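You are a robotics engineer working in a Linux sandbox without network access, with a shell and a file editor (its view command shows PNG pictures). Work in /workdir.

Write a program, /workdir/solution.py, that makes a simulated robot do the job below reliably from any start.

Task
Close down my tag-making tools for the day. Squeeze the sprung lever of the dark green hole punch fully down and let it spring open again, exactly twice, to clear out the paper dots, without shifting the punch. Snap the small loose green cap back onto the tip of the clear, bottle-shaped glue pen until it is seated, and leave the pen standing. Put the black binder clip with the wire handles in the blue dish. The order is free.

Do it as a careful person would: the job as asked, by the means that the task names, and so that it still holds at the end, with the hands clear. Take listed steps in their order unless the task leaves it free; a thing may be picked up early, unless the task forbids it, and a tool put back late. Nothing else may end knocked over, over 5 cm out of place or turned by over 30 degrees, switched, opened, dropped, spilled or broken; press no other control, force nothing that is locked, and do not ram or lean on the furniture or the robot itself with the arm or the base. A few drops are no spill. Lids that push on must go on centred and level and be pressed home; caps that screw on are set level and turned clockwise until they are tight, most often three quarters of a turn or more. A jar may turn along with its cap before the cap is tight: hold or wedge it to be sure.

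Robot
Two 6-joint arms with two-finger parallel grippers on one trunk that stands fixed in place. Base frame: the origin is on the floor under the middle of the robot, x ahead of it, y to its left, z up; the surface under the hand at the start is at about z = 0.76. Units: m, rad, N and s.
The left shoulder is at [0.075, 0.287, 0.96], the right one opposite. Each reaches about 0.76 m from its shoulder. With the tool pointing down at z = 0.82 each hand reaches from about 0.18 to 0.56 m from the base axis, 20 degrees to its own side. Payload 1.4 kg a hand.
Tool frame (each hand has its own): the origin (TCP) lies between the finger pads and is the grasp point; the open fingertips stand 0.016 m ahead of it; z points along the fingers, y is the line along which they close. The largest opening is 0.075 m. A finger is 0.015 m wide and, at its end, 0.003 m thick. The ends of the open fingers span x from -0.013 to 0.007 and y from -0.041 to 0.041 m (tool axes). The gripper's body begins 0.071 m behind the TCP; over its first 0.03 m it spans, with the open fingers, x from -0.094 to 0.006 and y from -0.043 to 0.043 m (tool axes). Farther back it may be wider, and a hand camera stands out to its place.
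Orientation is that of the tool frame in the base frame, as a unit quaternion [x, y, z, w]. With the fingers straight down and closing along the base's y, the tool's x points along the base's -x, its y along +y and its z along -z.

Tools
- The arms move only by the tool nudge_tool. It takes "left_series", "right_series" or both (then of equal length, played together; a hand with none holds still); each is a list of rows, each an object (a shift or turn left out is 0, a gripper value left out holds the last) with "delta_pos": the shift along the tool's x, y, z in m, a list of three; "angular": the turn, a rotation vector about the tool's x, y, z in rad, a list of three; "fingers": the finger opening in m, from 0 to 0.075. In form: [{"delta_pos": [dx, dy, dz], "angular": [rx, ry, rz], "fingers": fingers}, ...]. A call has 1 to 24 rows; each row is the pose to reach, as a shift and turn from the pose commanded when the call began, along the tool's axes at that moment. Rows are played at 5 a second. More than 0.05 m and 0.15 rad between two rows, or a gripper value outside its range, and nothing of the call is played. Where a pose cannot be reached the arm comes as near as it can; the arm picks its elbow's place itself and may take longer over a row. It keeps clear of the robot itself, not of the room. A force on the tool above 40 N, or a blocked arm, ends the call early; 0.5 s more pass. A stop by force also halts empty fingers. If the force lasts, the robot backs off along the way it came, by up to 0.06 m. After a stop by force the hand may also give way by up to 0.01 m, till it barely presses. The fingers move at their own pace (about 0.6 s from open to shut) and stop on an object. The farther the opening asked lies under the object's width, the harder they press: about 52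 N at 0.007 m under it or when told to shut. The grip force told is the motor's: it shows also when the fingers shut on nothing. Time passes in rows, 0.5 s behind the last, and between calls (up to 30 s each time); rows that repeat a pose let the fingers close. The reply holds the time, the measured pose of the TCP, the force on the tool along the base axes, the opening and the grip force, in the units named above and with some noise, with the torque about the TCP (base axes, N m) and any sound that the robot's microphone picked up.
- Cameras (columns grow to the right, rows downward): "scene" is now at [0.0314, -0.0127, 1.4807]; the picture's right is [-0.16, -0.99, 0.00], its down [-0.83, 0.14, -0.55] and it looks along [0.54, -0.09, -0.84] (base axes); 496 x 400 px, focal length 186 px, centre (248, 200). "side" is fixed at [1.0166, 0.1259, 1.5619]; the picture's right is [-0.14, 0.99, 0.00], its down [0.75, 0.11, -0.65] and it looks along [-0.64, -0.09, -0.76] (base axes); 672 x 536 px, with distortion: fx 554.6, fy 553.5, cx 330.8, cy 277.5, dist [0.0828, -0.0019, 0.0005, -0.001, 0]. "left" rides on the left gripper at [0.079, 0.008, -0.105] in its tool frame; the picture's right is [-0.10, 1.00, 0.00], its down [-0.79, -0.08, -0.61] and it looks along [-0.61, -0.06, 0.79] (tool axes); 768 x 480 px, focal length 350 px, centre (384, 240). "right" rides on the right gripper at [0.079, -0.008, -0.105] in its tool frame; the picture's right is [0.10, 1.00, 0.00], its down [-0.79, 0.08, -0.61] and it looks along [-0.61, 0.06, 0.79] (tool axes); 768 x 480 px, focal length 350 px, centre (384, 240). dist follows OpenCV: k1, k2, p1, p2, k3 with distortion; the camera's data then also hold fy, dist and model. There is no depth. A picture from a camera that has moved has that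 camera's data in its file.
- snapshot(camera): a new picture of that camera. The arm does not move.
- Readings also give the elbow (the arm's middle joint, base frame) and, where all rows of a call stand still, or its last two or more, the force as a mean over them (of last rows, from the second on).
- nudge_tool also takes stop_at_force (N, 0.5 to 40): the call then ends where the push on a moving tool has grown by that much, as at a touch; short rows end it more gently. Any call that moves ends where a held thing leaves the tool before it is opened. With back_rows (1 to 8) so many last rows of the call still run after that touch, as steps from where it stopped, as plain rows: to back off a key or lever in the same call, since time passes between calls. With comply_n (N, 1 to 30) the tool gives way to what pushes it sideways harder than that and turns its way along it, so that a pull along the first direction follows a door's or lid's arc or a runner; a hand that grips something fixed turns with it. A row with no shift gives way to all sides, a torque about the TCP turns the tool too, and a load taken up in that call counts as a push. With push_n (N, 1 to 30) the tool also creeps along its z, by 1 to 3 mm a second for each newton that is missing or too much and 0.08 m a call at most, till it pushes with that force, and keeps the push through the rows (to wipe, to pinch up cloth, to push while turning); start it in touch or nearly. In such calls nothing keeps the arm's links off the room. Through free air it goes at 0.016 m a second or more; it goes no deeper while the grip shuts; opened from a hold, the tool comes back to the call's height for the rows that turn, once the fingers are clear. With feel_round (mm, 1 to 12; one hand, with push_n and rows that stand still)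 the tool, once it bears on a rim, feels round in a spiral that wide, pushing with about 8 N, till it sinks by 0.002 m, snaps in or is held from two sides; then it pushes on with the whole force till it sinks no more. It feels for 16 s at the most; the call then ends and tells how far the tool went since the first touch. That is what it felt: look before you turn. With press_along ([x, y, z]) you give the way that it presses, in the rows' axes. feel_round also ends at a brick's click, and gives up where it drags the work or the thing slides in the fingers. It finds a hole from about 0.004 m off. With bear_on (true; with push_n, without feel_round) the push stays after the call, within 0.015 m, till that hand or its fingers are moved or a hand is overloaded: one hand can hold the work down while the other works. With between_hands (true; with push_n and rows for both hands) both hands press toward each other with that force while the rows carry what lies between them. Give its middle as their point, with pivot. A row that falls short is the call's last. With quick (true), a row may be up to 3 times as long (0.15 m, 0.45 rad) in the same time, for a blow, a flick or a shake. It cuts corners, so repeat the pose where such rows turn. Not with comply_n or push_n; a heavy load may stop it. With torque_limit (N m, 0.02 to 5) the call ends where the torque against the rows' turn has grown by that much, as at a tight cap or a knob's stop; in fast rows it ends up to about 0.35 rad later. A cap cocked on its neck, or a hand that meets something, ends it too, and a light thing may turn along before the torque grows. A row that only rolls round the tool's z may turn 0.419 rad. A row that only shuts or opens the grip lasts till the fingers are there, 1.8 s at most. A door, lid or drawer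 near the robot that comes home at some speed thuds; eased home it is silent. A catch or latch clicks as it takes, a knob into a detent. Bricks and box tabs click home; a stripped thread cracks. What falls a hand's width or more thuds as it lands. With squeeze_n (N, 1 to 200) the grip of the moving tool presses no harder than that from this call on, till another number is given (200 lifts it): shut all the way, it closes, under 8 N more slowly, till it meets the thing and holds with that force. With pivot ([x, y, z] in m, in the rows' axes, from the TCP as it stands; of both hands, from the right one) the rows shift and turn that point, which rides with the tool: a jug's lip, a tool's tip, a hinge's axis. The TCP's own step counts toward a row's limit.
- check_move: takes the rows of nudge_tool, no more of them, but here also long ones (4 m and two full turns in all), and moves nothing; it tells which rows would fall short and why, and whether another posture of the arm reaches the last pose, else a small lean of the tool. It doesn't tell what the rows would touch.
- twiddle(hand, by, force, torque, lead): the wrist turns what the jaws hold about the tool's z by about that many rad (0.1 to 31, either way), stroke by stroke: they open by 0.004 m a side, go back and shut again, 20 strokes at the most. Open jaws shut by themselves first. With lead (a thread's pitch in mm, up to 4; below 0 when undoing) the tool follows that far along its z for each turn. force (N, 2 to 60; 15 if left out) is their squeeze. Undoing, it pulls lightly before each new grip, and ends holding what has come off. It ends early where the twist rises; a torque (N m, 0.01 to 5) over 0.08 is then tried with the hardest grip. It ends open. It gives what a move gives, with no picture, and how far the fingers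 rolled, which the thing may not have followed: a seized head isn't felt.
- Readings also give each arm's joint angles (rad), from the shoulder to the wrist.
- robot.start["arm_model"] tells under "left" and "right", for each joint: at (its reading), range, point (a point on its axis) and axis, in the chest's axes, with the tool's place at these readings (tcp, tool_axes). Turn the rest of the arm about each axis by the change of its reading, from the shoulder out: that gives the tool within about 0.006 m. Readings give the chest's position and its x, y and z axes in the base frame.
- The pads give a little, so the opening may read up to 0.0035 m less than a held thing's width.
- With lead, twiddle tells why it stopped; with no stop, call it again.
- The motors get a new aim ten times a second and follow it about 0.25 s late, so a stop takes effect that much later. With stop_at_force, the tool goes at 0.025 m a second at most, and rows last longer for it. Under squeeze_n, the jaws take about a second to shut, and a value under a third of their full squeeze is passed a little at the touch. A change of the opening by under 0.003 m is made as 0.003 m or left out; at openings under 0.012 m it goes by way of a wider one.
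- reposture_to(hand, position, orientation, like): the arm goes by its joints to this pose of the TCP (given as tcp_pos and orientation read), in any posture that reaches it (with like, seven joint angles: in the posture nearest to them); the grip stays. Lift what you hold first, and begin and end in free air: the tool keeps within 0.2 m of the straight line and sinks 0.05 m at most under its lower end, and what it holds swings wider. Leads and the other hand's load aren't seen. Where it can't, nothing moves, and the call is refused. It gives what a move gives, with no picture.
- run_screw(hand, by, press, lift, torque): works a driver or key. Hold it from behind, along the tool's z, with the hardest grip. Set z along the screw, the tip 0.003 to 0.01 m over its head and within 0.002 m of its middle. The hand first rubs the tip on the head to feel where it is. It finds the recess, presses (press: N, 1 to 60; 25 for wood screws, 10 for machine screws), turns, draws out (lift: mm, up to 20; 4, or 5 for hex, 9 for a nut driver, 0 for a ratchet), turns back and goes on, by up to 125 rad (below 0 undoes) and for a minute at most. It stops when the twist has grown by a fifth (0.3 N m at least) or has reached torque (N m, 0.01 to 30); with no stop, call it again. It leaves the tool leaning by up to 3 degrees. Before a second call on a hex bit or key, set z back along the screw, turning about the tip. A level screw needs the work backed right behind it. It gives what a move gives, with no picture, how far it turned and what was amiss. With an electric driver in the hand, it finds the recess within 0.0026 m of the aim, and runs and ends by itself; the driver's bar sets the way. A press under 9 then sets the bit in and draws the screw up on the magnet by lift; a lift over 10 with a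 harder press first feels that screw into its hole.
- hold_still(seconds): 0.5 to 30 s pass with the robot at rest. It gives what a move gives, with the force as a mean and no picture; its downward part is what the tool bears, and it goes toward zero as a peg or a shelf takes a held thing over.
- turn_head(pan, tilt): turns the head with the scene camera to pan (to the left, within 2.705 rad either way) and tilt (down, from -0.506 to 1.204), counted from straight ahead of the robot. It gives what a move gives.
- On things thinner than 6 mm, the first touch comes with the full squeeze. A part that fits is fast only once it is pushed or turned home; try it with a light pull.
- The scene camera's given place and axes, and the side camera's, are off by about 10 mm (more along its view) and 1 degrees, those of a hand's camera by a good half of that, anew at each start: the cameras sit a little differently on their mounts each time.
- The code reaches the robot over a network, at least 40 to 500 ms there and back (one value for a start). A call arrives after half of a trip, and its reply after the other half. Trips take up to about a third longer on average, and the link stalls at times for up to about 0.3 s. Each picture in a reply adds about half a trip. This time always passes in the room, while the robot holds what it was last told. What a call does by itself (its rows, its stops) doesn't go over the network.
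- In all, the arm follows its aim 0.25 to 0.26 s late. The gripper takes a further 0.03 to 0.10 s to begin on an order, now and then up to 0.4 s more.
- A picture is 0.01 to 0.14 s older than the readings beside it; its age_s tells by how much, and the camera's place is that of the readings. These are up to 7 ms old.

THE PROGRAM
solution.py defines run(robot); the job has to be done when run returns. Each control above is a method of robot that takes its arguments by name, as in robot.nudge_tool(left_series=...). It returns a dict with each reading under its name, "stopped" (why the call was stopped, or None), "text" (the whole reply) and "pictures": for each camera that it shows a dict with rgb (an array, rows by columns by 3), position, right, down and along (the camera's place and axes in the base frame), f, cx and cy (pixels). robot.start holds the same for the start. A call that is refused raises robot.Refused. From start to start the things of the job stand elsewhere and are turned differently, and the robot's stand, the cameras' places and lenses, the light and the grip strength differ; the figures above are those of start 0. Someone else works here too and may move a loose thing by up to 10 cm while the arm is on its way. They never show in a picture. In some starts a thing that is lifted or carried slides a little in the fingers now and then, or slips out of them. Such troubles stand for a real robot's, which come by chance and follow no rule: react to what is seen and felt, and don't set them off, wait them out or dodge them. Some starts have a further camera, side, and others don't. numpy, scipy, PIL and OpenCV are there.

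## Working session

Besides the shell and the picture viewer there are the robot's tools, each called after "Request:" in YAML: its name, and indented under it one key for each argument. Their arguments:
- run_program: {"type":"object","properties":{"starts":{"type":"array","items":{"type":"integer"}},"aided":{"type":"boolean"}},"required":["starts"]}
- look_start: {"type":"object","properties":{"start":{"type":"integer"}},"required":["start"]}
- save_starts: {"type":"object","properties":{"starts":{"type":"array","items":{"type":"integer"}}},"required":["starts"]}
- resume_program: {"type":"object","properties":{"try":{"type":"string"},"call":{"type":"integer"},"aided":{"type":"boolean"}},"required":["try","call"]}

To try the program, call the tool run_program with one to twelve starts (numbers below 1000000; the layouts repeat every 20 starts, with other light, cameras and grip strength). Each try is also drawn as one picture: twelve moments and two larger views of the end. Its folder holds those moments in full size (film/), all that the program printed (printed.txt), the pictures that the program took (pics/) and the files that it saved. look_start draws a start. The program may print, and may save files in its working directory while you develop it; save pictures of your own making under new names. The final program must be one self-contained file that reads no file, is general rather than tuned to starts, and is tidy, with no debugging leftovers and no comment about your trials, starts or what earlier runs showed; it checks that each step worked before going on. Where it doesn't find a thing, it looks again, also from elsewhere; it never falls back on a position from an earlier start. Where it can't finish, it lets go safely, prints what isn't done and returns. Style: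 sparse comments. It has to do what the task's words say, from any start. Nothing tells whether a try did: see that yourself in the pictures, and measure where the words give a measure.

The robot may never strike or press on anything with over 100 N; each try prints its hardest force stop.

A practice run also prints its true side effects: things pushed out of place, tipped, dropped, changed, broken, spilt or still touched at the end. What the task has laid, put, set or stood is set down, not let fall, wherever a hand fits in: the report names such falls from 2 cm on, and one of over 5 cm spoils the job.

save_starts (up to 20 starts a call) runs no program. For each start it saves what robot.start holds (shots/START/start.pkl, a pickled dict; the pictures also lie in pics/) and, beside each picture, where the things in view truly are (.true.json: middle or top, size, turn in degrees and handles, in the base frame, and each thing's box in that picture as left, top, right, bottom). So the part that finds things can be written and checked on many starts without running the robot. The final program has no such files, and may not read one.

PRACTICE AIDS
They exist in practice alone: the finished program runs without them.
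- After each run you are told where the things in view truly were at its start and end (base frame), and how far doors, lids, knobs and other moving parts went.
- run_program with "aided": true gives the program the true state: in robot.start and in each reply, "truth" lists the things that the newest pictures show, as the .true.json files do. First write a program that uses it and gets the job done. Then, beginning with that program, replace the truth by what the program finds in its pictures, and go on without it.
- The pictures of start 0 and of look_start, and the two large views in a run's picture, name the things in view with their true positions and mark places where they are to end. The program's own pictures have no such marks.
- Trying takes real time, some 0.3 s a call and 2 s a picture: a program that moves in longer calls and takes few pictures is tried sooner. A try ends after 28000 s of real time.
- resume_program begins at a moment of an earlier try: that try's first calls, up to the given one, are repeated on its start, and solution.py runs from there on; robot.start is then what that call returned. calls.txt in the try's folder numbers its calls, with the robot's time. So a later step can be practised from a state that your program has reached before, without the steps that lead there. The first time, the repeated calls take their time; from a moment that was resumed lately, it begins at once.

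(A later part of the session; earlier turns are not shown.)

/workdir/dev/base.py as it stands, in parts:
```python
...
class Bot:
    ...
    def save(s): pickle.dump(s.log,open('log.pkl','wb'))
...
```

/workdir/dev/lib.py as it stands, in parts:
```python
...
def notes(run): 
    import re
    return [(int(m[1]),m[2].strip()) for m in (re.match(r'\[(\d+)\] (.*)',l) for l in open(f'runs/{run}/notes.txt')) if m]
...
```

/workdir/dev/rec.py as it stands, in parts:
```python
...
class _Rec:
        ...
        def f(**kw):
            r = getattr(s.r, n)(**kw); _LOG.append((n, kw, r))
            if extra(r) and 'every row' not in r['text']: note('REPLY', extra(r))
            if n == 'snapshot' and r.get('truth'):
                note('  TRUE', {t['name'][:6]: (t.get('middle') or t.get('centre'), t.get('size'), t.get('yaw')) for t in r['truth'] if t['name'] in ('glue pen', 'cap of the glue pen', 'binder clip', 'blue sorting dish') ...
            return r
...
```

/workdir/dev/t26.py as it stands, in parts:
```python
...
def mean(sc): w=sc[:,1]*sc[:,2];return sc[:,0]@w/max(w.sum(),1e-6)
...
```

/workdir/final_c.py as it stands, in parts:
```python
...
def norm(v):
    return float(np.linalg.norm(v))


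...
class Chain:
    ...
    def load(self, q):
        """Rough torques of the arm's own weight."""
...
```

```bash
cd /workdir && for d in runs/0[345]*; do if [ -f $d/notes.txt ] && grep -q " held " $d/notes.txt; then echo -n "$(basename $d | sed 's/_start/ /') "; grep "plan cap\| held \|NOSNAP\|heard: snap\|AGAIN" $d/notes.txt | python3 -c "
import sys,re
import numpy as np
o=[]
for l in sys.stdin:
    if 'plan cap' in l:
        v=[float(x) for x in re.findall(r'-?\d+\.\d*',l.split('[',2)[2])]
        o.append('L%.2f'%np.arccos(-v[2]))
    elif ' held ' in l:
        m=re.search(r'held (\S+) \[(.*?)\] (\S+)',l); s=[float(x) for x in m.group(2).split()]
        o.append('%.1f(%.1f)'%(float(m.group(3))*1000,s[1]))
    elif 'NOSNAP' in l: o.append('NO')
    elif 'snap' in l and 'heard' in l: o.append('SNAP')
    else: o.append('A:'+l.split('AGAIN')[1].strip()[:18])
print(' '.join(o))"; fi; done | tail -90
```

```text
034 12 L0.42 11.8(0.1) 11.8(-0.2) 11.8(0.1) SNAP
034 15 L0.42 10.8(-0.9) 10.8(1.4) SNAP
034 17 L0.32 11.5(-0.6) 11.5(0.0) 11.5(0.0) SNAP
034 19 L0.42 11.8(-1.9) 11.2(-0.9) SNAP
034 7 L0.72 10.8(-1.7) 10.8(-0.1) SNAP
035 12 L0.42 A:knocked L0.42 11.0(-0.7) 11.0(-0.1) SNAP
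035 16 L0.42 A:knocked L0.42 11.9(-1.3) 10.9(1.2) SNAP
035 3 L0.72 A:knocked L0.72 10.9(-1.1) 10.9(-0.1) 10.9(0.2) SNAP
038 210 L0.72 11.6(-0.2) 11.6(0.2) 11.6(-0.0) SNAP L0.42
043 210 043 30 043 70 043 90 044 210 L0.72 11.6(-0.1) 11.6(0.1) 11.6(0.0) SNAP A:the binder clip di
044 30 L0.72 11.3(-0.4) 10.6(1.4) 10.6(-0.1) 10.6(0.1) NO 10.4(1.7) 10.4(0.0) NO 9.9(2.6) 9.9(-0.1) 9.9(0.0) NO 9.9(2.6) 9.9(-0.0) 9.8(0.0) NO A:the cap did not sn L0.72 10.8(0.7) 11.1(0.1) 11.0(0.0) 11.0(-0.1) SNAP
044 70 L0.72 11.0(-0.8) 11.0(0.1) 11.0(-0.1) SNAP
044 90 L0.72 11.6(0.0) 11.6(-0.1) 11.6(-0.0) SNAP
052 7432 L0.42 12.1(-0.7) 10.9(-1.2) NO 10.5(-1.2) NO A:the cap did not sn L0.42 11.3(-1.0) 11.3(-0.1) SNAP
052 7440 L0.42 11.6(-0.4) 10.5(2.0) 10.5(-0.1) 10.5(0.1) SNAP
052 7447 L0.72 10.8(-0.4) 10.6(-0.0) 10.6(0.0) SNAPTraceback (most recent call last):
  File "<string>", line 10, in <module>
    m=re.search(r'held (\S+) \[(.*?)\] (\S+)',l); s=[float(x) for x in m.group(2).split()]
                                                                       ^^^^^^^
AttributeError: 'NoneType' object has no attribute 'group'
Traceback (most recent call last):
  File "<string>", line 10, in <module>
    m=re.search(r'held (\S+) \[(.*?)\] (\S+)',l); s=[float(x) for x in m.group(2).split()]
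                                                                       ^^^^^^^
AttributeError: 'NoneType' object has no attribute 'group'
Traceback (most recent call last):
  File "<string>", line 10, in <module>
    m=re.search(r'held (\S+) \[(.*?)\] (\S+)',l); s=[float(x) for x in m.group(2).split()]
                                                                       ^^^^^^^
AttributeError: 'NoneType' object has no attribute 'group'
Traceback (most recent call last):
  File "<string>", line 10, in <module>
    m=re.search(r'held (\S+) \[(.*?)\] (\S+)',l); s=[float(x) for x in m.group(2).split()]
                                                                       ^^^^^^^
AttributeError: 'NoneType' object has no attribute 'group'
```

```bash
cd /workdir && cat > dev/capstat.sh <<'E'
for d in runs/$1*; do if [ -f $d/notes.txt ] && grep -q " held " $d/notes.txt; then echo -n "$(basename $d | sed 's/_start/ /') "; grep "plan cap\| held \|NOSNAP\|heard: snap\|AGAIN\| press [0-9]" $d/notes.txt | python3 -c "
import sys,re
import numpy as np
o=[]; f=0
for l in sys.stdin:
  try:
    if 'plan cap' in l:
        v=[float(x) for x in re.findall(r'-?\d+\.\d*',l.split('[',2)[2])]
        o.append('L%.2f'%np.arccos(-v[2]))
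    elif ' held ' in l:
        m=re.search(r'held (\S+) \[(.*?)\] (\S+)',l); s=[float(x) for x in m.group(2).split()]
        o.append('%.1f(%.1f)'%(float(m.group(3))*1000,s[1]))
    elif 'NOSNAP' in l: o.append('NO')
    elif ' press ' in l: f=float(l.split()[2])
    elif 'snap' in l and 'heard' in l: o.append('SNAP@%.0f'%(f+1.5))
    else: o.append('A:'+l.split('AGAIN')[1].strip()[:18])
  except Exception: pass
print(' '.join(o))"; fi; done
E
bash dev/capstat.sh 02; bash dev/capstat.sh 03 2>/dev/null | head -60
```

```text
024 12 L0.42 A:knocked L0.42 11.5(-0.6) 11.5(-0.2) SNAP@6
024 2 L0.32 A:knocked L0.20 11.5(-1.1) 11.3(-0.1) 11.3(0.1) SNAP@8
024 5 L0.42 A:knocked L0.42 11.3(-2.1) 11.3(-0.2) 11.3(0.0) SNAP@9
024 8 L0.62 A:knocked L0.62 11.2(-2.2) 11.2(-0.2) 11.1(0.0) 11.1(0.0) SNAP@9
025 100 L0.42 10.9(-1.4) 10.9(-0.1) 10.9(-0.1) SNAP@8
025 101 L0.42 11.6(-3.5) 11.6(-0.4) SNAP@9
025 103 L0.72 10.6(-0.8) 10.6(-0.1) SNAP@10
025 104 L0.42 10.8(-1.4) 10.5(-0.0) SNAP@8 A:the binder clip di
025 106 L0.32 11.6(-1.1) 11.0(0.6) SNAP@9
025 107 L0.72 10.6(-1.1) 10.3(0.1) 10.3(-0.2) SNAP@10
025 109 L0.42 11.2(-2.3) 10.2(1.7) SNAP@10
025 110 L0.72 10.5(0.1) 10.5(0.0) 10.5(0.0) SNAP@10 L0.52
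026 14 L0.62 A:the cap did not sh L0.62 11.6(-1.1) 11.4(0.2) 11.3(0.5) SNAP@9 A:the hole punch did
026 15 L0.42 A:the cap did not sh L0.42 10.8(-0.3) 10.8(0.1) 10.8(2.5) 10.8(1.4) 10.8(1.1) SNAP@9
026 16 L0.32 A:the cap did not sh L0.42 11.2(-1.1) 11.2(-0.2) 11.2(-0.2) NO A:this hand cannot b L0.42 L0.42
026 17 L0.42 A:the cap did not sh L0.32 11.2(-0.6) 11.2(-0.0) 11.2(0.0) 11.2(0.0) SNAP@10 A:the hole punch did
026 18 L0.42 A:the cap did not sh L0.62 10.6(0.4) 10.6(-0.1) 10.6(-0.4) SNAP@9 A:the hole punch did
027 104 L0.42 10.8(-0.4) 10.8(-0.1) SNAP@8
027 107 L0.72 10.8(-0.9) 10.8(-0.1) 10.8(0.0) NO 10.8(-0.1) NO 10.8(-0.1) SNAP@9
027 110 L0.72 10.9(0.2) 10.5(0.2) 10.5(0.0) SNAP@9
027 16 L0.42 11.6(-0.8) 11.2(-0.5) 11.2(0.1) 11.2(-0.1) SNAP@9
027 2 L0.32 11.3(0.5) 11.3(-0.3) SNAP@8
027 8 L0.62 11.1(-0.9) 11.1(0.1) 11.1(0.0) 11.1(0.0) SNAP@8
028 122 L0.32 10.8(-0.8) 10.4(0.0) 10.4(0.0) SNAP@9
028 125 L0.42 10.3(-0.2) 10.3(0.0) 10.3(0.1) SNAP@10
028 128 L0.62 11.2(0.1) 11.2(0.1) 11.2(0.1) SNAP@10
028 131 L0.62 10.8(-0.7) 10.8(-0.3) 10.8(-0.0) SNAP@9
028 132 L0.42 11.0(-0.3) 11.0(-0.2) SNAP@8
028 133 L0.42 11.2(-1.3) 11.2(-0.3) SNAP@9
028 134 L0.62 11.0(-0.3) 11.0(-0.0) SNAP@9
028 135 L0.42 11.0(-0.4) 11.0(-0.6) 11.0(-0.6) 11.0(-0.6) SNAP@8
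028 136 L0.42 10.8(-2.5) 10.6(-0.4) SNAP@8 A:the binder clip di
028 137 L0.32 10.7(-0.6) 10.7(-0.2) SNAP@9
028 138 L0.62 10.4(-1.2) 10.4(-0.2) 10.4(-0.1) SNAP@10
028 139 L0.42 11.2(0.2) 11.2(-0.1) 11.2(0.1) 11.2(-0.1) SNAP@9
029 11 L0.62 10.9(-1.0) A:it slipped out of  L0.62 10.9(-1.7) 10.9(-0.2) SNAP@8 A:it slipped out of  A:the binder clip di
029 13 L0.42 11.2(-1.6) A:it slipped out of  L0.42 10.9(-1.1) 10.9(-0.0) SNAP@10 A:it slipped out of 
029 19 L0.42 11.0(0.3) A:it slipped out of  L0.42 11.5(-0.8) A:it slipped out of  A:it slipped out of 
029 3 L0.72 10.9(-0.9) A:it slipped out of  L0.72 10.9(-0.7) 10.9(0.2) 10.9(-0.1) SNAP@10 A:it slipped out of  A:the binder clip di
034 12 L0.42 11.8(0.1) 11.8(-0.2) 11.8(0.1) SNAP@10
034 15 L0.42 10.8(-0.9) 10.8(1.4) SNAP@9
034 17 L0.32 11.5(-0.6) 11.5(0.0) 11.5(0.0) SNAP@10
034 19 L0.42 11.8(-1.9) 11.2(-0.9) SNAP@9
034 7 L0.72 10.8(-1.7) 10.8(-0.1) SNAP@9
035 12 L0.42 A:knocked L0.42 11.0(-0.7) 11.0(-0.1) SNAP@8
035 16 L0.42 A:knocked L0.42 11.9(-1.3) 10.9(1.2) SNAP@8
035 3 L0.72 A:knocked L0.72 10.9(-1.1) 10.9(-0.1) 10.9(0.2) SNAP@10
038 210 L0.72 11.6(-0.2) 11.6(0.2) 11.6(-0.0) SNAP@10 L0.42
```

```bash
cd /workdir && ls dev | tr '\n' ' '; echo; grep -l "knocked" dev/*.py; for f in $(grep -l "knocked" dev/*.py); do echo "--- $f"; cat $f; done; grep -l "slipped" dev/*.py
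```

```text
aims.py ba.py ba2.py base.py cache.py caponly.py capstat.sh cliponly.py ctl.py drop.py endsheet.py err0.py exp1.py exp2.py exp3.py exp4.py exp5.py exp6.py exp7.py exp8.py exp9.py kfit.py knock.py lever.py lever1.py lever2.py lib.py lint.py moved.py o1 o2 picsheet.py plane.py reach.py rec.py shiftonly.py stiff.py stiff2.py t1.py t10.py t11.py t12.py t13.py t14.py t15.py t16.py t17.py t18.py t19.py t2.py t20.py t21.py t22.py t23.py t24.py t25.py t26.py t27.py t28.py t29.py t3.py t30.py t31.py t32.py t4.py t40.py t41.py t42.py t43.py t44.py t45.py t5.py t50.py t51.py t52.py t53.py t6.py t60.py t61.py t62.py t63.py t64.py t7.py t8.py t9.py tips.py truth.py 
dev/knock.py
--- dev/knock.py


_cp = Job.cap_pen
def _knock(self):
    if not getattr(self, 'knocked', 0) and CAP in self.places:
        self.knocked = 1
        cap = self.places[CAP]
        rng = np.random.default_rng(int(abs(self.rig.robot.start['left_force'][0]) * 1000 + cap[0] * 1e5) % 9999)
        arm, R = self.plan_cap(spot(cap, PINCH), CAP)
        d = flat(rng.uniform(0, 6.28))
        self.take_up(arm).travel(spot(cap, 0.06) - 0.018 * d - R @ TOE, R, 0.0)
        arm.settle(spot(cap, 0.0135) - 0.018 * d, R, TOE)
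        arm.move(spot(cap, 0.0145) + 0.014 * d - R @ TOE, R, pace=0.008)
        arm.rise()
        note('KNOCK', d)
        self.forget(CAP)
        raise Again('knocked')
    return _cp(self)
Job.cap_pen = _knock
Job.clip_stowed = lambda s: True
Job.punched = lambda s: True
```

```bash
cd /workdir && python3 - <<'E'
from PIL import Image
import glob
s=Image.new('RGB',(1536,960))
for i,n in enumerate(['136_right','138_right','146_left','076_left']):
    s.paste(Image.open(f'runs/051_start7447/pics/{n}.png'),((i%2)*768,(i//2)*480))
s.save('v/a.png')
E
```

```text
(no output)
```

View /workdir/v/a.png

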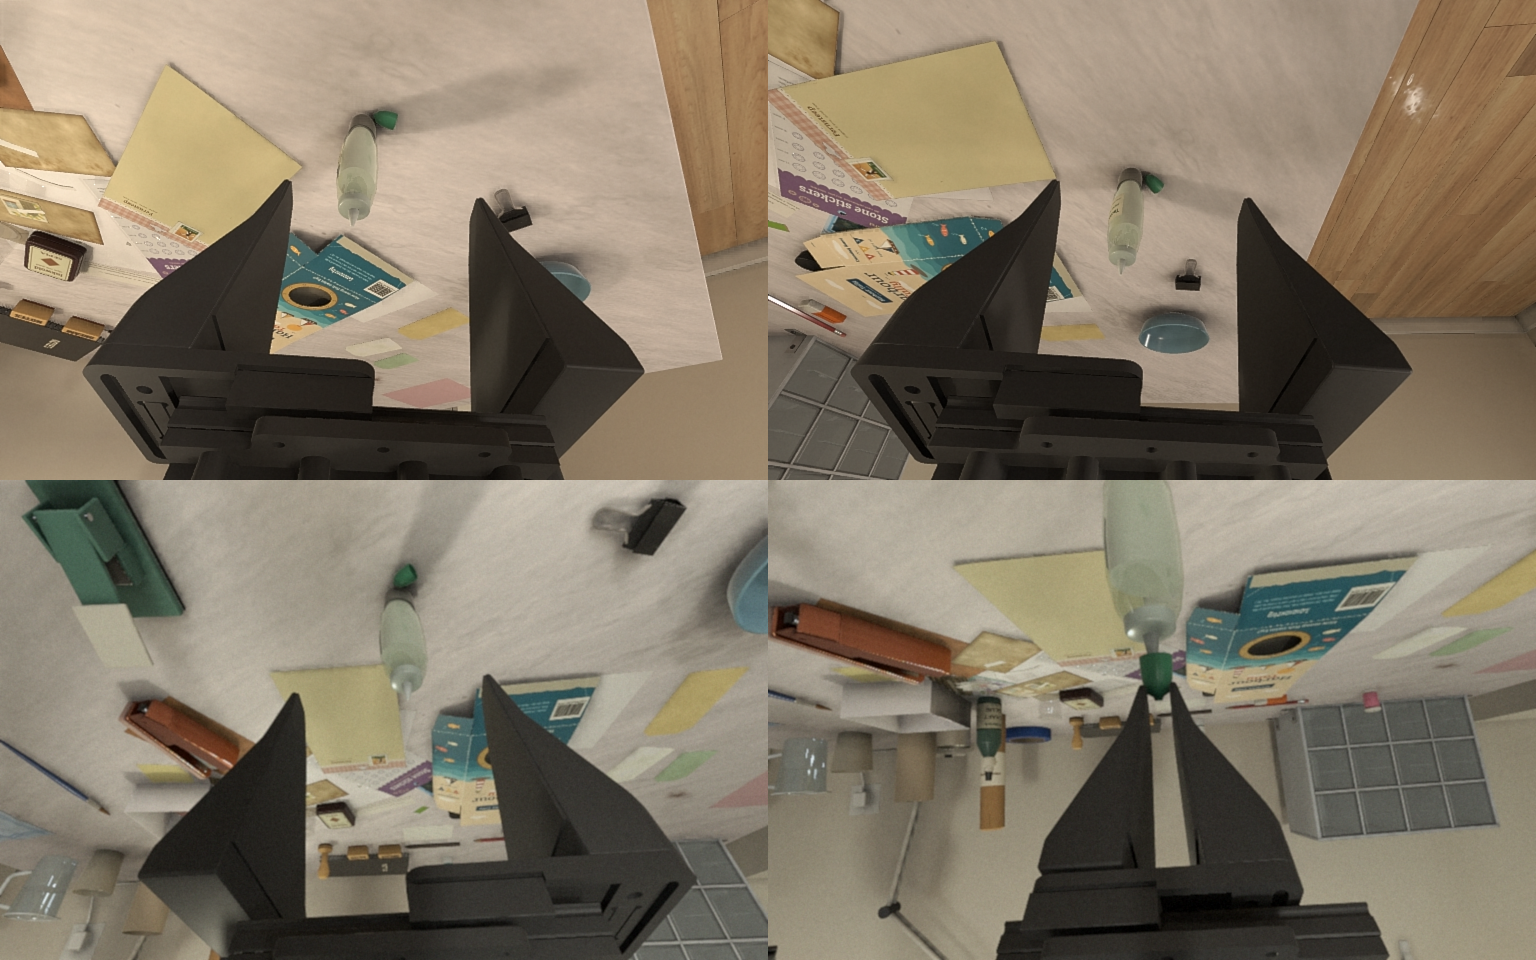

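```bash
cd /workdir && cat runs/051_start7441/pics/112_right.json | head -c 600; echo; python3 - <<'E'
import json, numpy as np, cv2, glob
from PIL import Image
for f in sorted(glob.glob('runs/051_start7441/pics/*.png'))[19:]:
    c=json.load(open(f[:-4]+'.json')); im=np.asarray(Image.open(f).convert('RGB')).astype(float)
    r,g,b=im[...,0],im[...,1],im[...,2]
    m=((b>r*1.08)&(g>r*1.05)&(r>0.42*b)&(b>45)).astype(np.uint8)
    m=cv2.morphologyEx(m,cv2.MORPH_OPEN,np.ones((7,7),np.uint8))
    n,l,s,ce=cv2.connectedComponentsWithStats(m)
    if n<2: continue
    i=1+np.argmax(s[1:,4]); x,y,w,h,a=s[i]
    u,v=x+w/2,y+h/2
    d=np.array(c['along'])+(u-c['cx'])/c['f']*np.array(c['right'])+(v-c['cy'])/c['f']*np.array(c['down'])
    p=np.array(c['position']); t=(0.79-p[2])/d[2]
    print(f[-14:],(p+t*d).round(3),(x,y,w,h), round(w/c['f']*t,3))
E
```

```text
{"position": [0.3765, -0.1167, 1.0205], "right": [-0.5967, 0.8018, -0.0331], "down": [0.444, 0.3642, 0.8186], "along": [0.6684, 0.4738, -0.5734], "f": 349.5, "cx": 384.0, "cy": 240.0, "age_s": 0.039}
/041_right.png [ 0.737 -0.067  0.79 ] (np.int32(482), np.int32(178), np.int32(160), np.int32(89)) 0.202
/049_right.png [0.734 0.031 0.79 ] (np.int32(289), np.int32(257), np.int32(56), np.int32(59)) 0.077
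/054_right.png [ 0.689 -0.005  0.79 ] (np.int32(0), np.int32(116), np.int32(212), np.int32(145)) 0.153
/057_right.png [0.451 0.176 0.79 ] (np.int32(444), np.int32(190), np.int32(214), np.int32(108)) 0.121
/059_right.png [0.719 0.01  0.79 ] (np.int32(0), np.int32(250), np.int32(168), np.int32(66)) 0.121
/066_right.png [0.729 0.013 0.79 ] (np.int32(0), np.int32(274), np.int32(159), np.int32(56)) 0.117
/076_right.png [0.46  0.181 0.79 ] (np.int32(559), np.int32(145), np.int32(147), np.int32(86)) 0.123
/080_right.png [0.461 0.182 0.79 ] (np.int32(560), np.int32(150), np.int32(146), np.int32(85)) 0.122
/084_right.png [0.461 0.182 0.79 ] (np.int32(561), np.int32(148), np.int32(147), np.int32(86)) 0.123
/112_right.png [0.463 0.166 0.79 ] (np.int32(512), np.int32(143), np.int32(138), np.int32(92)) 0.128
s/121_left.png [0.491 0.16  0.79 ] (np.int32(179), np.int32(0), np.int32(244), np.int32(112)) 0.094
s/124_left.png [0.481 0.139 0.79 ] (np.int32(0), np.int32(0), np.int32(429), np.int32(192)) 0.121
s/133_left.png [0.504 0.115 0.79 ] (np.int32(197), np.int32(0), np.int32(233), np.int32(119)) 0.075
s/137_left.png [0.458 0.114 0.79 ] (np.int32(205), np.int32(29), np.int32(161), np.int32(141)) 0.109
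s/139_left.png [0.454 0.115 0.79 ] (np.int32(279), np.int32(69), np.int32(144), np.int32(111)) 0.105
s/141_left.png [0.482 0.121 0.79 ] (np.int32(367), np.int32(0), np.int32(189), np.int32(105)) 0.118
s/145_left.png [0.452 0.12  0.79 ] (np.int32(251), np.int32(59), np.int32(252), np.int32(157)) 0.103
s/148_left.png [0.464 0.15  0.79 ] (np.int32(417), np.int32(178), np.int32(103), np.int32(95)) 0.037
s/154_left.png [0.465 0.135 0.79 ] (np.int32(385), np.int32(104), np.int32(72), np.int32(98)) 0.057
/158_right.png [0.463 0.175 0.79 ] (np.int32(510), np.int32(195), np.int32(100), np.int32(72)) 0.105
/162_right.png [0.474 0.204 0.79 ] (np.int32(511), np.int32(270), np.int32(73), np.int32(43)) 0.091
/164_right.png [0.468 0.218 0.79 ] (np.int32(537), np.int32(308), np.int32(60), np.int32(39)) 0.071
/188_right.png [0.472 0.219 0.79 ] (np.int32(533), np.int32(303), np.int32(65), np.int32(39)) 0.078
/211_right.png [0.473 0.223 0.79 ] (np.int32(533), np.int32(305), np.int32(64), np.int32(37)) 0.078
/215_right.png [0.463 0.157 0.79 ] (np.int32(508), np.int32(137), np.int32(140), np.int32(94)) 0.128
s/218_left.png [0.466 0.137 0.79 ] (np.int32(394), np.int32(107), np.int32(69), np.int32(98)) 0.054
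```

```bash
cd /workdir && python3 - <<'E'
from PIL import Image
import glob
s=Image.new('RGB',(1536,960))
for i,n in enumerate(['112_right','215_right','124_left','133_left']):
    s.paste(Image.open(f'runs/051_start7441/pics/{n}.png'),((i%2)*768,(i//2)*480))
s.save('v/a.png')
E
ls runs/051_start7441/film; sed -n 95,125p runs/051_start7441/calls.txt | tr '\n' ';'
```

```text
00_0s.png
01_18s.png
02_37s.png
03_60s.png
04_79s.png
05_96s.png
06_115s.png
07_142s.png
08_170s.png
09_191s.png
10_224s.png
11_264s.png
95 133.1 s nudge_tool;96 133.3 s check_move;97 133.4 s check_move;98 133.6 s check_move;99 136.9 s nudge_tool;100 138.8 s nudge_tool;101 139.8 s nudge_tool;102 139.9 s snapshot;103 141.6 s nudge_tool;104 141.7 s snapshot;105 143.7 s nudge_tool;106 144.7 s nudge_tool;107 147.8 s nudge_tool;108 149.2 s nudge_tool;109 150.8 s nudge_tool;110 151.0 s check_move;111 154.2 s nudge_tool;112 154.4 s snapshot;113 156.9 s nudge_tool;114 159.1 s nudge_tool;115 159.2 s snapshot;116 162.1 s nudge_tool;117 162.2 s snapshot;118 165.1 s nudge_tool;119 165.2 s snapshot;120 166.0 s check_move;121 169.8 s nudge_tool;122 170.0 s snapshot;123 172.3 s nudge_tool;124 173.3 s nudge_tool;125 173.5 s snapshot;
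```

View /workdir/v/a.png

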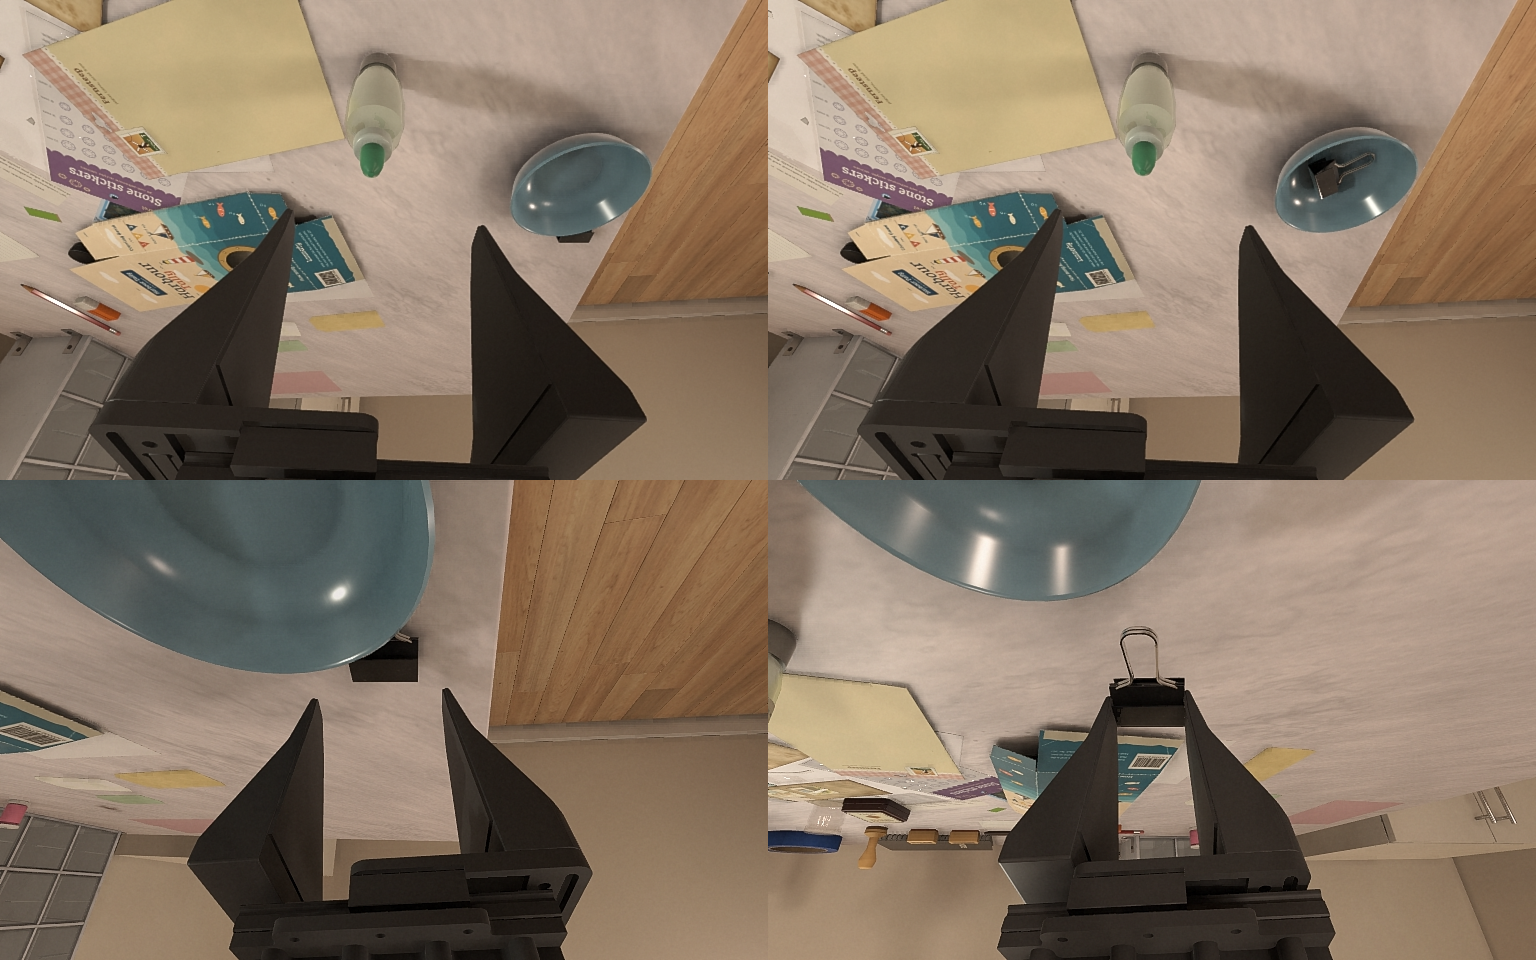

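```bash
cd /workdir && python3 - <<'E'
import json, numpy as np, cv2, glob, os
from PIL import Image
out=[]
for d in sorted(glob.glob('runs/0[345]*')):
    fs=sorted(glob.glob(d+'/film/*.png'))
    if len(fs)<12 or os.path.exists(d+'/notes.txt'): continue
    ims=[np.asarray(Image.open(f).convert('RGB')).astype(float) for f in fs]
    # frames with both arms parked: the fourth and the last
    def blue(im):
        im=im/ im[120:200,200:300].reshape(-1,3).mean(0)
        r,g,b=im[...,0],im[...,1],im[...,2]
        m=((b>r*1.4)&(g>r*1.25)&(b>0.3)).astype(np.uint8); m[:,300:]=0; m[:60]=0; m[250:]=0
        m=cv2.morphologyEx(m,cv2.MORPH_OPEN,np.ones((3,3),np.uint8))
        n,l,s,ce=cv2.connectedComponentsWithStats(m)
        return [tuple(ce[i].round()) for i in range(1,n) if s[i,4]>60]
    last=blue(ims[-1])
    early=[c for im in ims[:4] for c in blue(im)]
    new=[c for c in last if not any(np.hypot(c[0]-e[0],c[1]-e[1])<7 for e in early)]
    if new: print(d, ims[0].shape, new, blue(ims[3]), blue(ims[2]))
E
grep -h TRUE runs/052_start7432/notes.txt | head -2 | cut -c1-400
```

```text
runs/030_start19 (400, 640, 3) [(np.float64(274.0), np.float64(112.0))] [(np.float64(261.0), np.float64(201.0))] [(np.float64(261.0), np.float64(201.0))]
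runs/037_start215 (400, 640, 3) [(np.float64(246.0), np.float64(152.0))] [(np.float64(225.0), np.float64(112.0)), (np.float64(252.0), np.float64(111.0)), (np.float64(236.0), np.float64(130.0)), (np.float64(224.0), np.float64(155.0))] [(np.float64(240.0), np.float64(125.0)), (np.float64(224.0), np.float64(112.0)), (np.float64(224.0), np.float64(156.0))]
runs/045_start305 (400, 640, 3) [(np.float64(251.0), np.float64(141.0))] [(np.float64(233.0), np.float64(143.0))] [(np.float64(237.0), np.float64(144.0))]
runs/045_start306 (400, 640, 3) [(np.float64(291.0), np.float64(154.0)), (np.float64(228.0), np.float64(181.0))] [(np.float64(290.0), np.float64(167.0)), (np.float64(219.0), np.float64(179.0))] [(np.float64(217.0), np.float64(181.0))]
runs/046_start310 (400, 640, 3) [(np.float64(250.0), np.float64(172.0))] [(np.float64(258.0), np.float64(172.0))] [(np.float64(258.0), np.float64(172.0))]
runs/046_start315 (400, 640, 3) [(np.float64(290.0), np.float64(139.0))] [(np.float64(291.0), np.float64(150.0)), (np.float64(289.0), np.float64(174.0))] [(np.float64(291.0), np.float64(151.0)), (np.float64(289.0), np.float64(174.0))]
runs/047_start7423 (400, 640, 3) [(np.float64(246.0), np.float64(204.0))] [(np.float64(236.0), np.float64(207.0))] [(np.float64(236.0), np.float64(207.0))]
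runs/047_start7424 (400, 640, 3) [(np.float64(261.0), np.float64(171.0))] [(np.float64(253.0), np.float64(173.0))] [(np.float64(253.0), np.float64(173.0))]
runs/047_start7428 (400, 640, 3) [(np.float64(254.0), np.float64(206.0))] [(np.float64(245.0), np.float64(206.0))] [(np.float64(245.0), np.float64(206.0))]
runs/050_start7435 (400, 640, 3) [(np.float64(242.0), np.float64(220.0))] [(np.float64(253.0), np.float64(194.0)), (np.float64(249.0), np.float64(220.0))] [(np.float64(254.0), np.float64(192.0))]
runs/051_start7440 (400, 640, 3) [(np.float64(237.0), np.float64(185.0))] [] [(np.float64(244.0), np.float64(186.0))]
runs/051_start7441 (400, 640, 3) [(np.float64(274.0), np.float64(172.0))] [(np.float64(276.0), np.float64(150.0))] [(np.float64(276.0), np.float64(150.0))]
runs/051_start7443 (400, 640, 3) [(np.float64(267.0), np.float64(188.0))] [(np.float64(259.0), np.float64(189.0))] [(np.float64(259.0), np.float64(189.0))]
runs/051_start7444 (400, 640, 3) [(np.float64(241.0), np.float64(150.0))] [] [(np.float64(233.0), np.float64(153.0))]
runs/051_start7448 (400, 640, 3) [(np.float64(290.0), np.float64(103.0))] [(np.float64(288.0), np.float64(121.0)), (np.float64(225.0), np.float64(149.0))] [(np.float64(226.0), np.float64(148.0))]
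[3]   TRUE {'glue p': ([0.347, -0.17, 0.817], [0.036, 0.029, 0.114], 0.0), 'binder': ([0.546, 0.045, 0.768], [0.032, 0.053, 0.017], -134.0), 'blue s': ([0.537, 0.198, 0.776], [0.112, 0.109, 0.033], -37.0), 'cap of': ([0.41, -0.014, 0.769], [0.014, 0.014, 0.019], -135.0)}
[5]   TRUE {'glue p': ([0.347, -0.17, 0.817], [0.036, 0.029, 0.114], 0.0), 'binder': ([0.546, 0.045, 0.768], [0.032, 0.053, 0.017], -134.0), 'blue s': ([0.537, 0.198, 0.776], [0.112, 0.109, 0.033], -37.0), 'cap of': ([0.41, -0.014, 0.769], [0.014, 0.014, 0.019], -135.0)}
```

```bash
cd /workdir && python3 - <<'E'
import glob, re, ast, numpy as np
from PIL import Image
for f in sorted(glob.glob('runs/*/notes.txt')):
    last={}
    for l in open(f):
        if 'TRUE' in l:
            try: d=ast.literal_eval(l.split('TRUE')[1].strip())
            except Exception: continue
            for k,v in d.items():
                p=np.array(v[0])
                if k in last and k in('blue s','glue p') and np.linalg.norm((p-last[k])[:2])>0.03: print(f,l.split()[0],k,last[k],p)
                last[k]=p
s=Image.new('RGB',(1200,600))
for i,d in enumerate(['045_start305','050_start7435']):
    fs=sorted(glob.glob(f'runs/{d}/film/*.png'))
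    for j,n in enumerate((2,3,11)):
        s.paste(Image.open(fs[n]).crop((190,80,390,230)).resize((400,300)),(400*j,300*i))
s.save('v/a.png')
E
```

```text
Traceback (most recent call last):
  File "<stdin>", line 10, in <module>
TypeError: 'NoneType' object is not subscriptable
```

View /workdir/v/a.png

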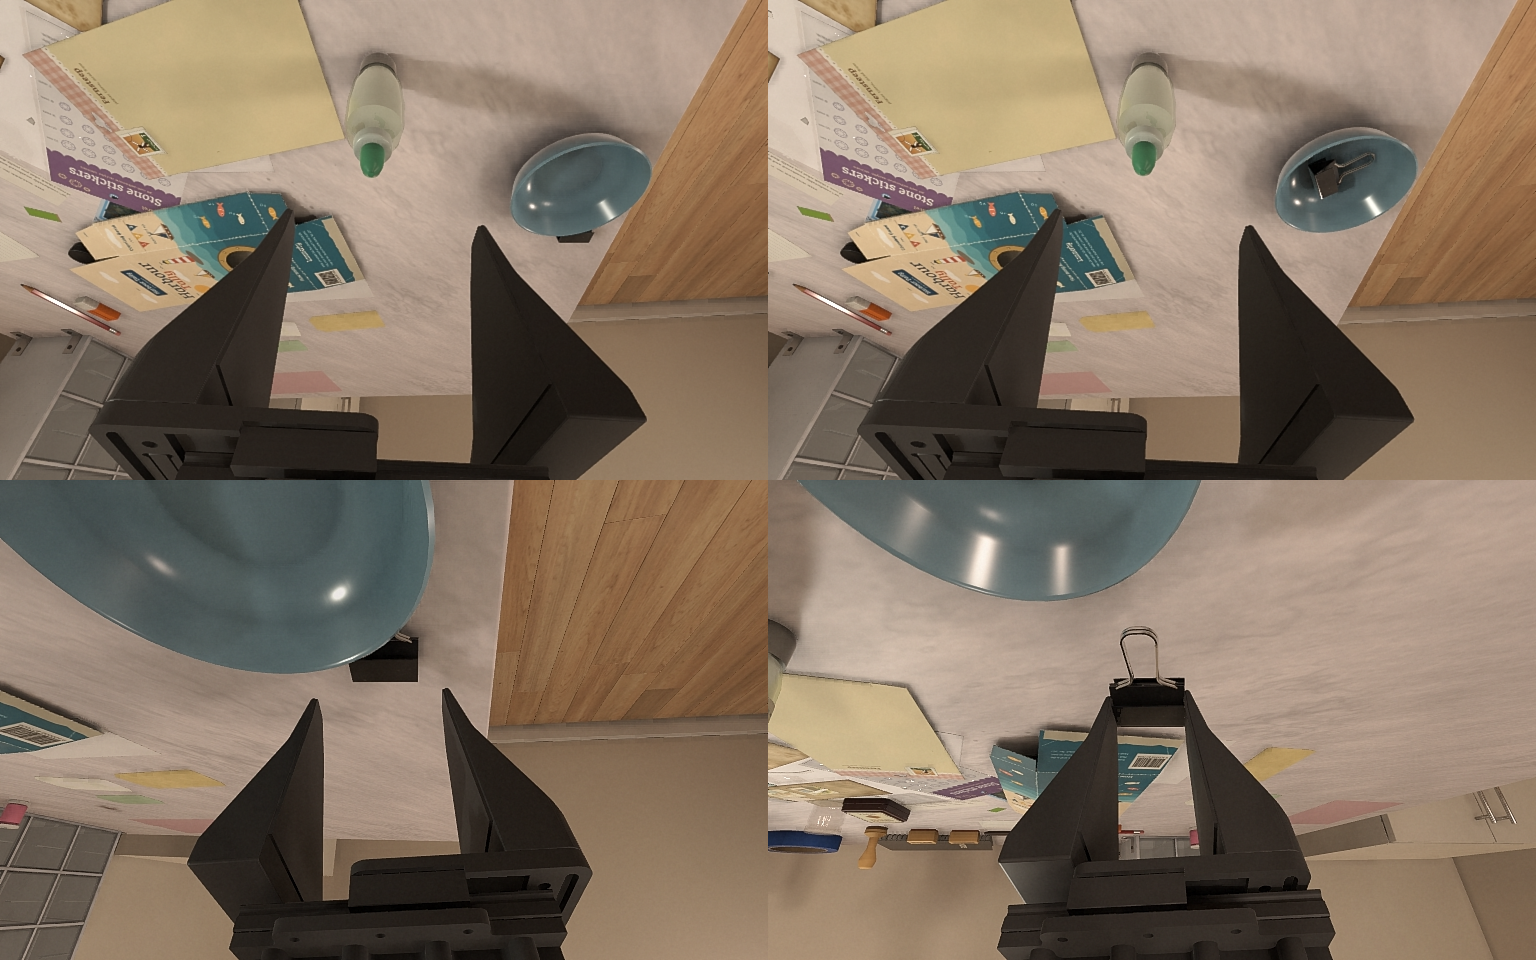

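```bash
cd /workdir && python3 - <<'E'
import glob, re, ast, numpy as np
from PIL import Image
n=0
for f in sorted(glob.glob('runs/*/notes.txt')):
    last={}; n+=1
    for l in open(f):
        if 'TRUE' in l:
            try: d=ast.literal_eval(l.split('TRUE')[1].strip())
            except Exception: continue
            for k,v in d.items():
                if not v or v[0] is None: continue
                p=np.array(v[0])
                if k in last and k in('blue s','glue p') and np.linalg.norm((p-last[k])[:2])>0.03: print(f,l.split()[0],k,last[k],p)
                last[k]=p
print(n)
s=Image.new('RGB',(900,450))
for i,d in enumerate(['045_start305','050_start7435']):
    fs=sorted(glob.glob(f'runs/{d}/film/*.png'))
    for j,n in enumerate((2,3,11)):
        s.paste(Image.open(fs[n]).crop((190,80,390,230)).resize((300,225)),(300*j,225*i))
s.save('v/b.png')
E
```

```text
runs/026_start16/notes.txt [119] glue p [ 0.324 -0.02   0.817] [ 0.385 -0.048  0.775]
runs/038_start210/notes.txt [132] glue p [0.525 0.031 0.817] [0.508 0.002 0.817]
runs/043_start210/notes.txt [122] glue p [0.525 0.03  0.817] [0.458 0.066 0.774]
runs/043_start210/notes.txt [201] glue p [0.458 0.066 0.774] [0.408 0.027 0.774]
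runs/043_start30/notes.txt [135] glue p [0.528 0.03  0.817] [ 0.594 -0.013  0.774]
runs/043_start90/notes.txt [117] glue p [0.527 0.031 0.817] [0.467 0.072 0.774]
runs/044_start210/notes.txt [95] glue p [0.525 0.03  0.817] [0.508 0.    0.817]
runs/044_start30/notes.txt [260] glue p [0.525 0.03  0.817] [0.507 0.002 0.817]
runs/044_start70/notes.txt [101] glue p [0.525 0.03  0.817] [0.507 0.    0.817]
runs/044_start90/notes.txt [102] glue p [0.525 0.03  0.817] [ 0.507 -0.001  0.817]
118
```

View /workdir/v/b.png

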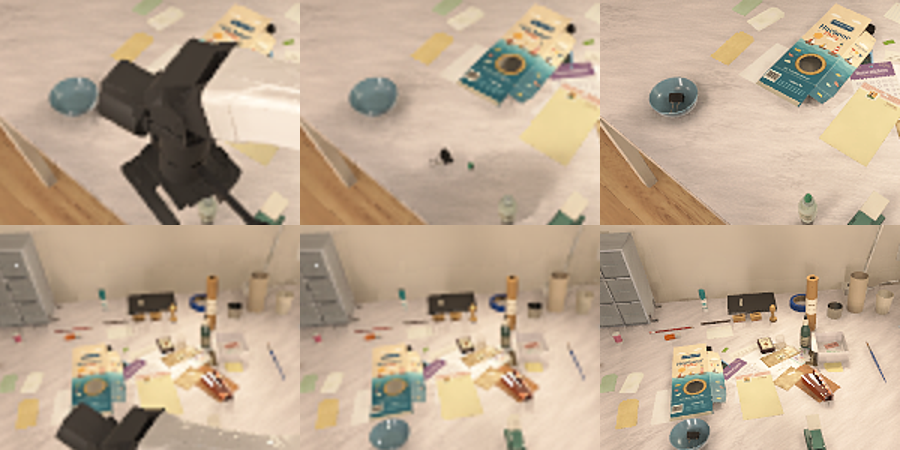

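```bash
cd /workdir && grep snapshot runs/051_start7441/calls.txt | sed -n 16,22p; head -3 runs/051_start7441/calls.txt; cat > solution.py <<'E'
def run(robot):
    r = robot.snapshot(camera="right")
    print([(t["name"], t.get("middle")) for t in r.get("truth", []) if "dish" in t["name"]])
E
```

```text
34 47.0 s snapshot
41 65.0 s snapshot
45 71.2 s snapshot
47 73.6 s snapshot
49 75.4 s snapshot
55 83.1 s snapshot
63 93.8 s snapshot
1 3.5 s nudge_tool
2 5.8 s nudge_tool
3 5.9 s snapshot
```

Request:
resume_program:
  try: "051_start7441"
  call: 47
  aided: true

```text
start 7441: the program ran to its end; ended at 74 s after 1 calls; force stops 0; side effects: bead dish is still touched; picture: runs/053_start7441/film.png
truly, at the start (base frame, m): punch lever middle [0.333, -0.12, 0.81], turned to -0.0 degrees (shut 0.0, open 22.0); glue pen middle [0.479, -0.064, 0.817], turned 123.0 degrees; binder clip middle [0.483, 0.199, 0.768], turned 127.0 degrees; blue sorting dish middle [0.547, 0.121, 0.776], turned -53.0 degrees; one-hole punch middle [0.322, -0.11, 0.78], turned -135.0 degrees; cap of the glue pen middle [0.481, 0.057, 0.769], turned -135.0 degrees; staple magazine middle [0.444, -0.302, 0.774], turned to -0.0 degrees (shut 0.0, open 4.0); stapler arm middle [0.461, -0.288, 0.774], turned to -0.0 degrees (shut 0.0, open 7.0); rose-gold stapler middle [0.437, -0.311, 0.774], turned -32.0 degrees; brown kraft card middle [0.475, -0.318, 0.76], turned -101.0 degrees; strip of white gauze middle [0.223, -0.407, 0.761], its own corners [[0.257, -0.341, 0.761], [0.16, -0.45, 0.76], [0.187, -0.473, 0.76], [0.283, -0.363, 0.762]], 96% lying open; cream hang card with a checked header middle [0.582, -0.164, 0.762], turned -130.0 degrees; aged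 tan card middle [0.547, -0.285, 0.761], turned -180.0 degrees; strip of tape backing middle [0.555, -0.31, 0.762], its own corners [[0.557, -0.296, 0.763], [0.546, -0.321, 0.762], [0.552, -0.326, 0.762], [0.564, -0.298, 0.763]], 100% lying open; plain white card middle [0.608, -0.173, 0.76], turned -142.0 degrees; pale yellow card middle [0.456, -0.424, 0.76], turned -141.0 degrees
truly, at the end (base frame, m): punch lever middle [0.333, -0.12, 0.81], turned to -0.0 degrees (shut 0.0, open 22.0); glue pen middle [0.479, -0.064, 0.817], turned 123.0 degrees; binder clip middle [0.483, 0.199, 0.768], turned 127.0 degrees; blue sorting dish middle [0.458, 0.126, 0.776], turned -27.0 degrees; cap of the glue pen middle [0.481, 0.057, 0.769], turned -135.0 degrees; blue side tab of the game carton middle [0.661, -0.069, 0.772], turned to -0.0 degrees (shut -5.0, open 150.0); barcode flap of the game carton middle [0.701, 0.01, 0.772], turned to -0.0 degrees (shut -5.0, open 150.0); one-hole punch middle [0.322, -0.11, 0.78], turned -135.0 degrees; cream hang card with a checked header middle [0.582, -0.164, 0.762], turned -130.0 degrees; plain white card middle [0.608, -0.173, 0.76], turned -142.0 degrees; windmill postage stamp middle [0.658, -0.195, 0.762], turned -131.0 degrees; long white offcut middle [0.785, 0.044, 0.76], turned -134.0 degrees; plum-headed sticker card sealed in its sleeve middle [0.673, -0.21, 0.761], turned -177.0 degrees; stapler arm middle [0.461, -0.288, 0.774], turned to -0.0 degrees (shut 0.0, open 7.0); flattened game carton middle [0.787, -0.096, 0.77], turned -135.0 degrees; aged tan card middle [0.547, -0.285, 0.761], turned -180.0 degrees
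truly, parts that move: punch lever turns from 0 (shut) to 22 (open) degrees: -0 at the start, -0 to -0 on the way, -0 at the end; staple magazine turns from 0 (shut) to 4 (open) degrees: -0 at the start, -0 to -0 on the way, -0 at the end; stapler arm turns from 0 (shut) to 7 (open) degrees: -0 at the start, -0 to -0 on the way, -0 at the end; narrow dust flap of the white box turns from 155 (shut) to 0 (open) degrees: -0 at the start, -0 to -0 on the way, -0 at the end; blue side tab of the game carton turns from -5 (shut) to 150 (open) degrees: -0 at the start, -0 to -0 on the way, -0 at the end; barcode flap of the game carton turns from -5 (shut) to 150 (open) degrees: -0 at the start, -0 to -0 on the way, -0 at the end
[('blue sorting dish', None)]
```

```bash
cd /workdir && cat > solution.py <<'E'
import numpy as np
from scipy.spatial.transform import Rotation


def dish(r):
    return [(t.get("centre") or t.get("top") or t.get("middle"), t.get("yaw")) for t in r.get("truth", []) if "dish" in t["name"]]


def run(robot):
    r = robot.snapshot(camera="right")
    print(dish(r))
    R = Rotation.from_quat(r["right_orientation"]).as_matrix()
    for dz in (-0.008, -0.008, -0.008, 0.1):
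        robot.nudge_tool(right_series=[{"delta_pos": (R.T @ [0, 0, dz * k / 4]).tolist()} for k in (1, 2, 3, 4, 4)])
        r = robot.snapshot(camera="right")
        print(r["right_tcp_pos"], dish(r))
E
```

```text
(no output)
```

Request:
resume_program:
  try: "051_start7441"
  call: 45
  aided: true

```text
start 7441: the program crashed; ended at 71 s after 1 calls; force stops 0; side effects: none; picture: runs/054_start7441/film.png
truly, at the start (base frame, m): punch lever middle [0.333, -0.12, 0.81], turned to -0.0 degrees (shut 0.0, open 22.0); glue pen middle [0.479, -0.064, 0.817], turned 123.0 degrees; binder clip middle [0.483, 0.199, 0.768], turned 127.0 degrees; blue sorting dish middle [0.547, 0.121, 0.776], turned -53.0 degrees; one-hole punch middle [0.322, -0.11, 0.78], turned -135.0 degrees; cap of the glue pen middle [0.481, 0.057, 0.769], turned -135.0 degrees; staple magazine middle [0.444, -0.302, 0.774], turned to -0.0 degrees (shut 0.0, open 4.0); stapler arm middle [0.461, -0.288, 0.774], turned to -0.0 degrees (shut 0.0, open 7.0); rose-gold stapler middle [0.437, -0.311, 0.774], turned -32.0 degrees; brown kraft card middle [0.475, -0.318, 0.76], turned -101.0 degrees; strip of white gauze middle [0.223, -0.407, 0.761], its own corners [[0.257, -0.341, 0.761], [0.16, -0.45, 0.76], [0.187, -0.473, 0.76], [0.283, -0.363, 0.762]], 96% lying open; cream hang card with a checked header middle [0.582, -0.164, 0.762], turned -130.0 degrees; aged tan card middle [0.547, -0.285, 0.761], turned -180.0 degrees; strip of tape backing middle [0.555, -0.31, 0.762], its own corners [[0.557, -0.296, 0.763], [0.546, -0.321, 0.762], [0.552, -0.326, 0.762], [0.564, -0.298, 0.763]], 100% lying open; plain white card middle [0.608, -0.173, 0.76], turned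 -142.0 degrees; pale yellow card middle [0.456, -0.424, 0.76], turned -141.0 degrees
truly, at the end (base frame, m): punch lever middle [0.333, -0.12, 0.81], turned to -0.0 degrees (shut 0.0, open 22.0); glue pen middle [0.479, -0.064, 0.817], turned 123.0 degrees; binder clip middle [0.483, 0.199, 0.768], turned 127.0 degrees; blue sorting dish middle [0.547, 0.121, 0.776], turned -53.0 degrees; cap of the glue pen middle [0.481, 0.057, 0.769], turned -135.0 degrees; blue side tab of the game carton middle [0.661, -0.069, 0.772], turned to -0.0 degrees (shut -5.0, open 150.0); one-hole punch middle [0.322, -0.11, 0.78], turned -135.0 degrees; barcode flap of the game carton middle [0.701, 0.01, 0.772], turned to -0.0 degrees (shut -5.0, open 150.0); cream hang card with a checked header middle [0.582, -0.164, 0.762], turned -130.0 degrees; plain white card middle [0.608, -0.173, 0.76], turned -142.0 degrees; windmill postage stamp middle [0.658, -0.195, 0.762], turned -131.0 degrees; long white offcut middle [0.785, 0.044, 0.76], turned -134.0 degrees; plum-headed sticker card sealed in its sleeve middle [0.673, -0.21, 0.761], turned -177.0 degrees; stapler arm middle [0.461, -0.288, 0.774], turned to -0.0 degrees (shut 0.0, open 7.0); flattened game carton middle [0.787, -0.096, 0.77], turned -135.0 degrees; aged tan card middle [0.547, -0.285, 0.761], turned -180.0 degrees
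truly, parts that move: punch lever turns from 0 (shut) to 22 (open) degrees: -0 at the start, -0 to -0 on the way, -0 at the end; staple magazine turns from 0 (shut) to 4 (open) degrees: -0 at the start, -0 to -0 on the way, -0 at the end; stapler arm turns from 0 (shut) to 7 (open) degrees: -0 at the start, -0 to -0 on the way, -0 at the end; narrow dust flap of the white box turns from 155 (shut) to 0 (open) degrees: -0 at the start, -0 to -0 on the way, -0 at the end; blue side tab of the game carton turns from -5 (shut) to 150 (open) degrees: -0 at the start, -0 to -0 on the way, -0 at the end; barcode flap of the game carton turns from -5 (shut) to 150 (open) degrees: -0 at the start, -0 to -0 on the way, -0 at the end
[([0.547, 0.121, 0.776], -53.0)]
Traceback (most recent call last):
  File "solution.py", line 12, in run
    R = Rotation.from_quat(r["right_orientation"]).as_matrix()
                           ~^^^^^^^^^^^^^^^^^^^^^
KeyError: 'right_orientation'
```

```bash
cd /workdir && sed -i 's/    R = Rotation.from_quat(r\["right_orientation"\])/    R = Rotation.from_quat(robot.hold_still(seconds=0.5)["right_orientation"])/; s/print(r\["right_tcp_pos"\], dish(r))/print(dz, dish(r))/' solution.py && cat solution.py | tail -9
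```

```text
def run(robot):
    r = robot.snapshot(camera="right")
    print(dish(r))
    R = Rotation.from_quat(robot.hold_still(seconds=0.5)["right_orientation"]).as_matrix()
    for dz in (-0.008, -0.008, -0.008, 0.1):
        robot.nudge_tool(right_series=[{"delta_pos": (R.T @ [0, 0, dz * k / 4]).tolist()} for k in (1, 2, 3, 4, 4)])
        r = robot.snapshot(camera="right")
        print(dz, dish(r))
```

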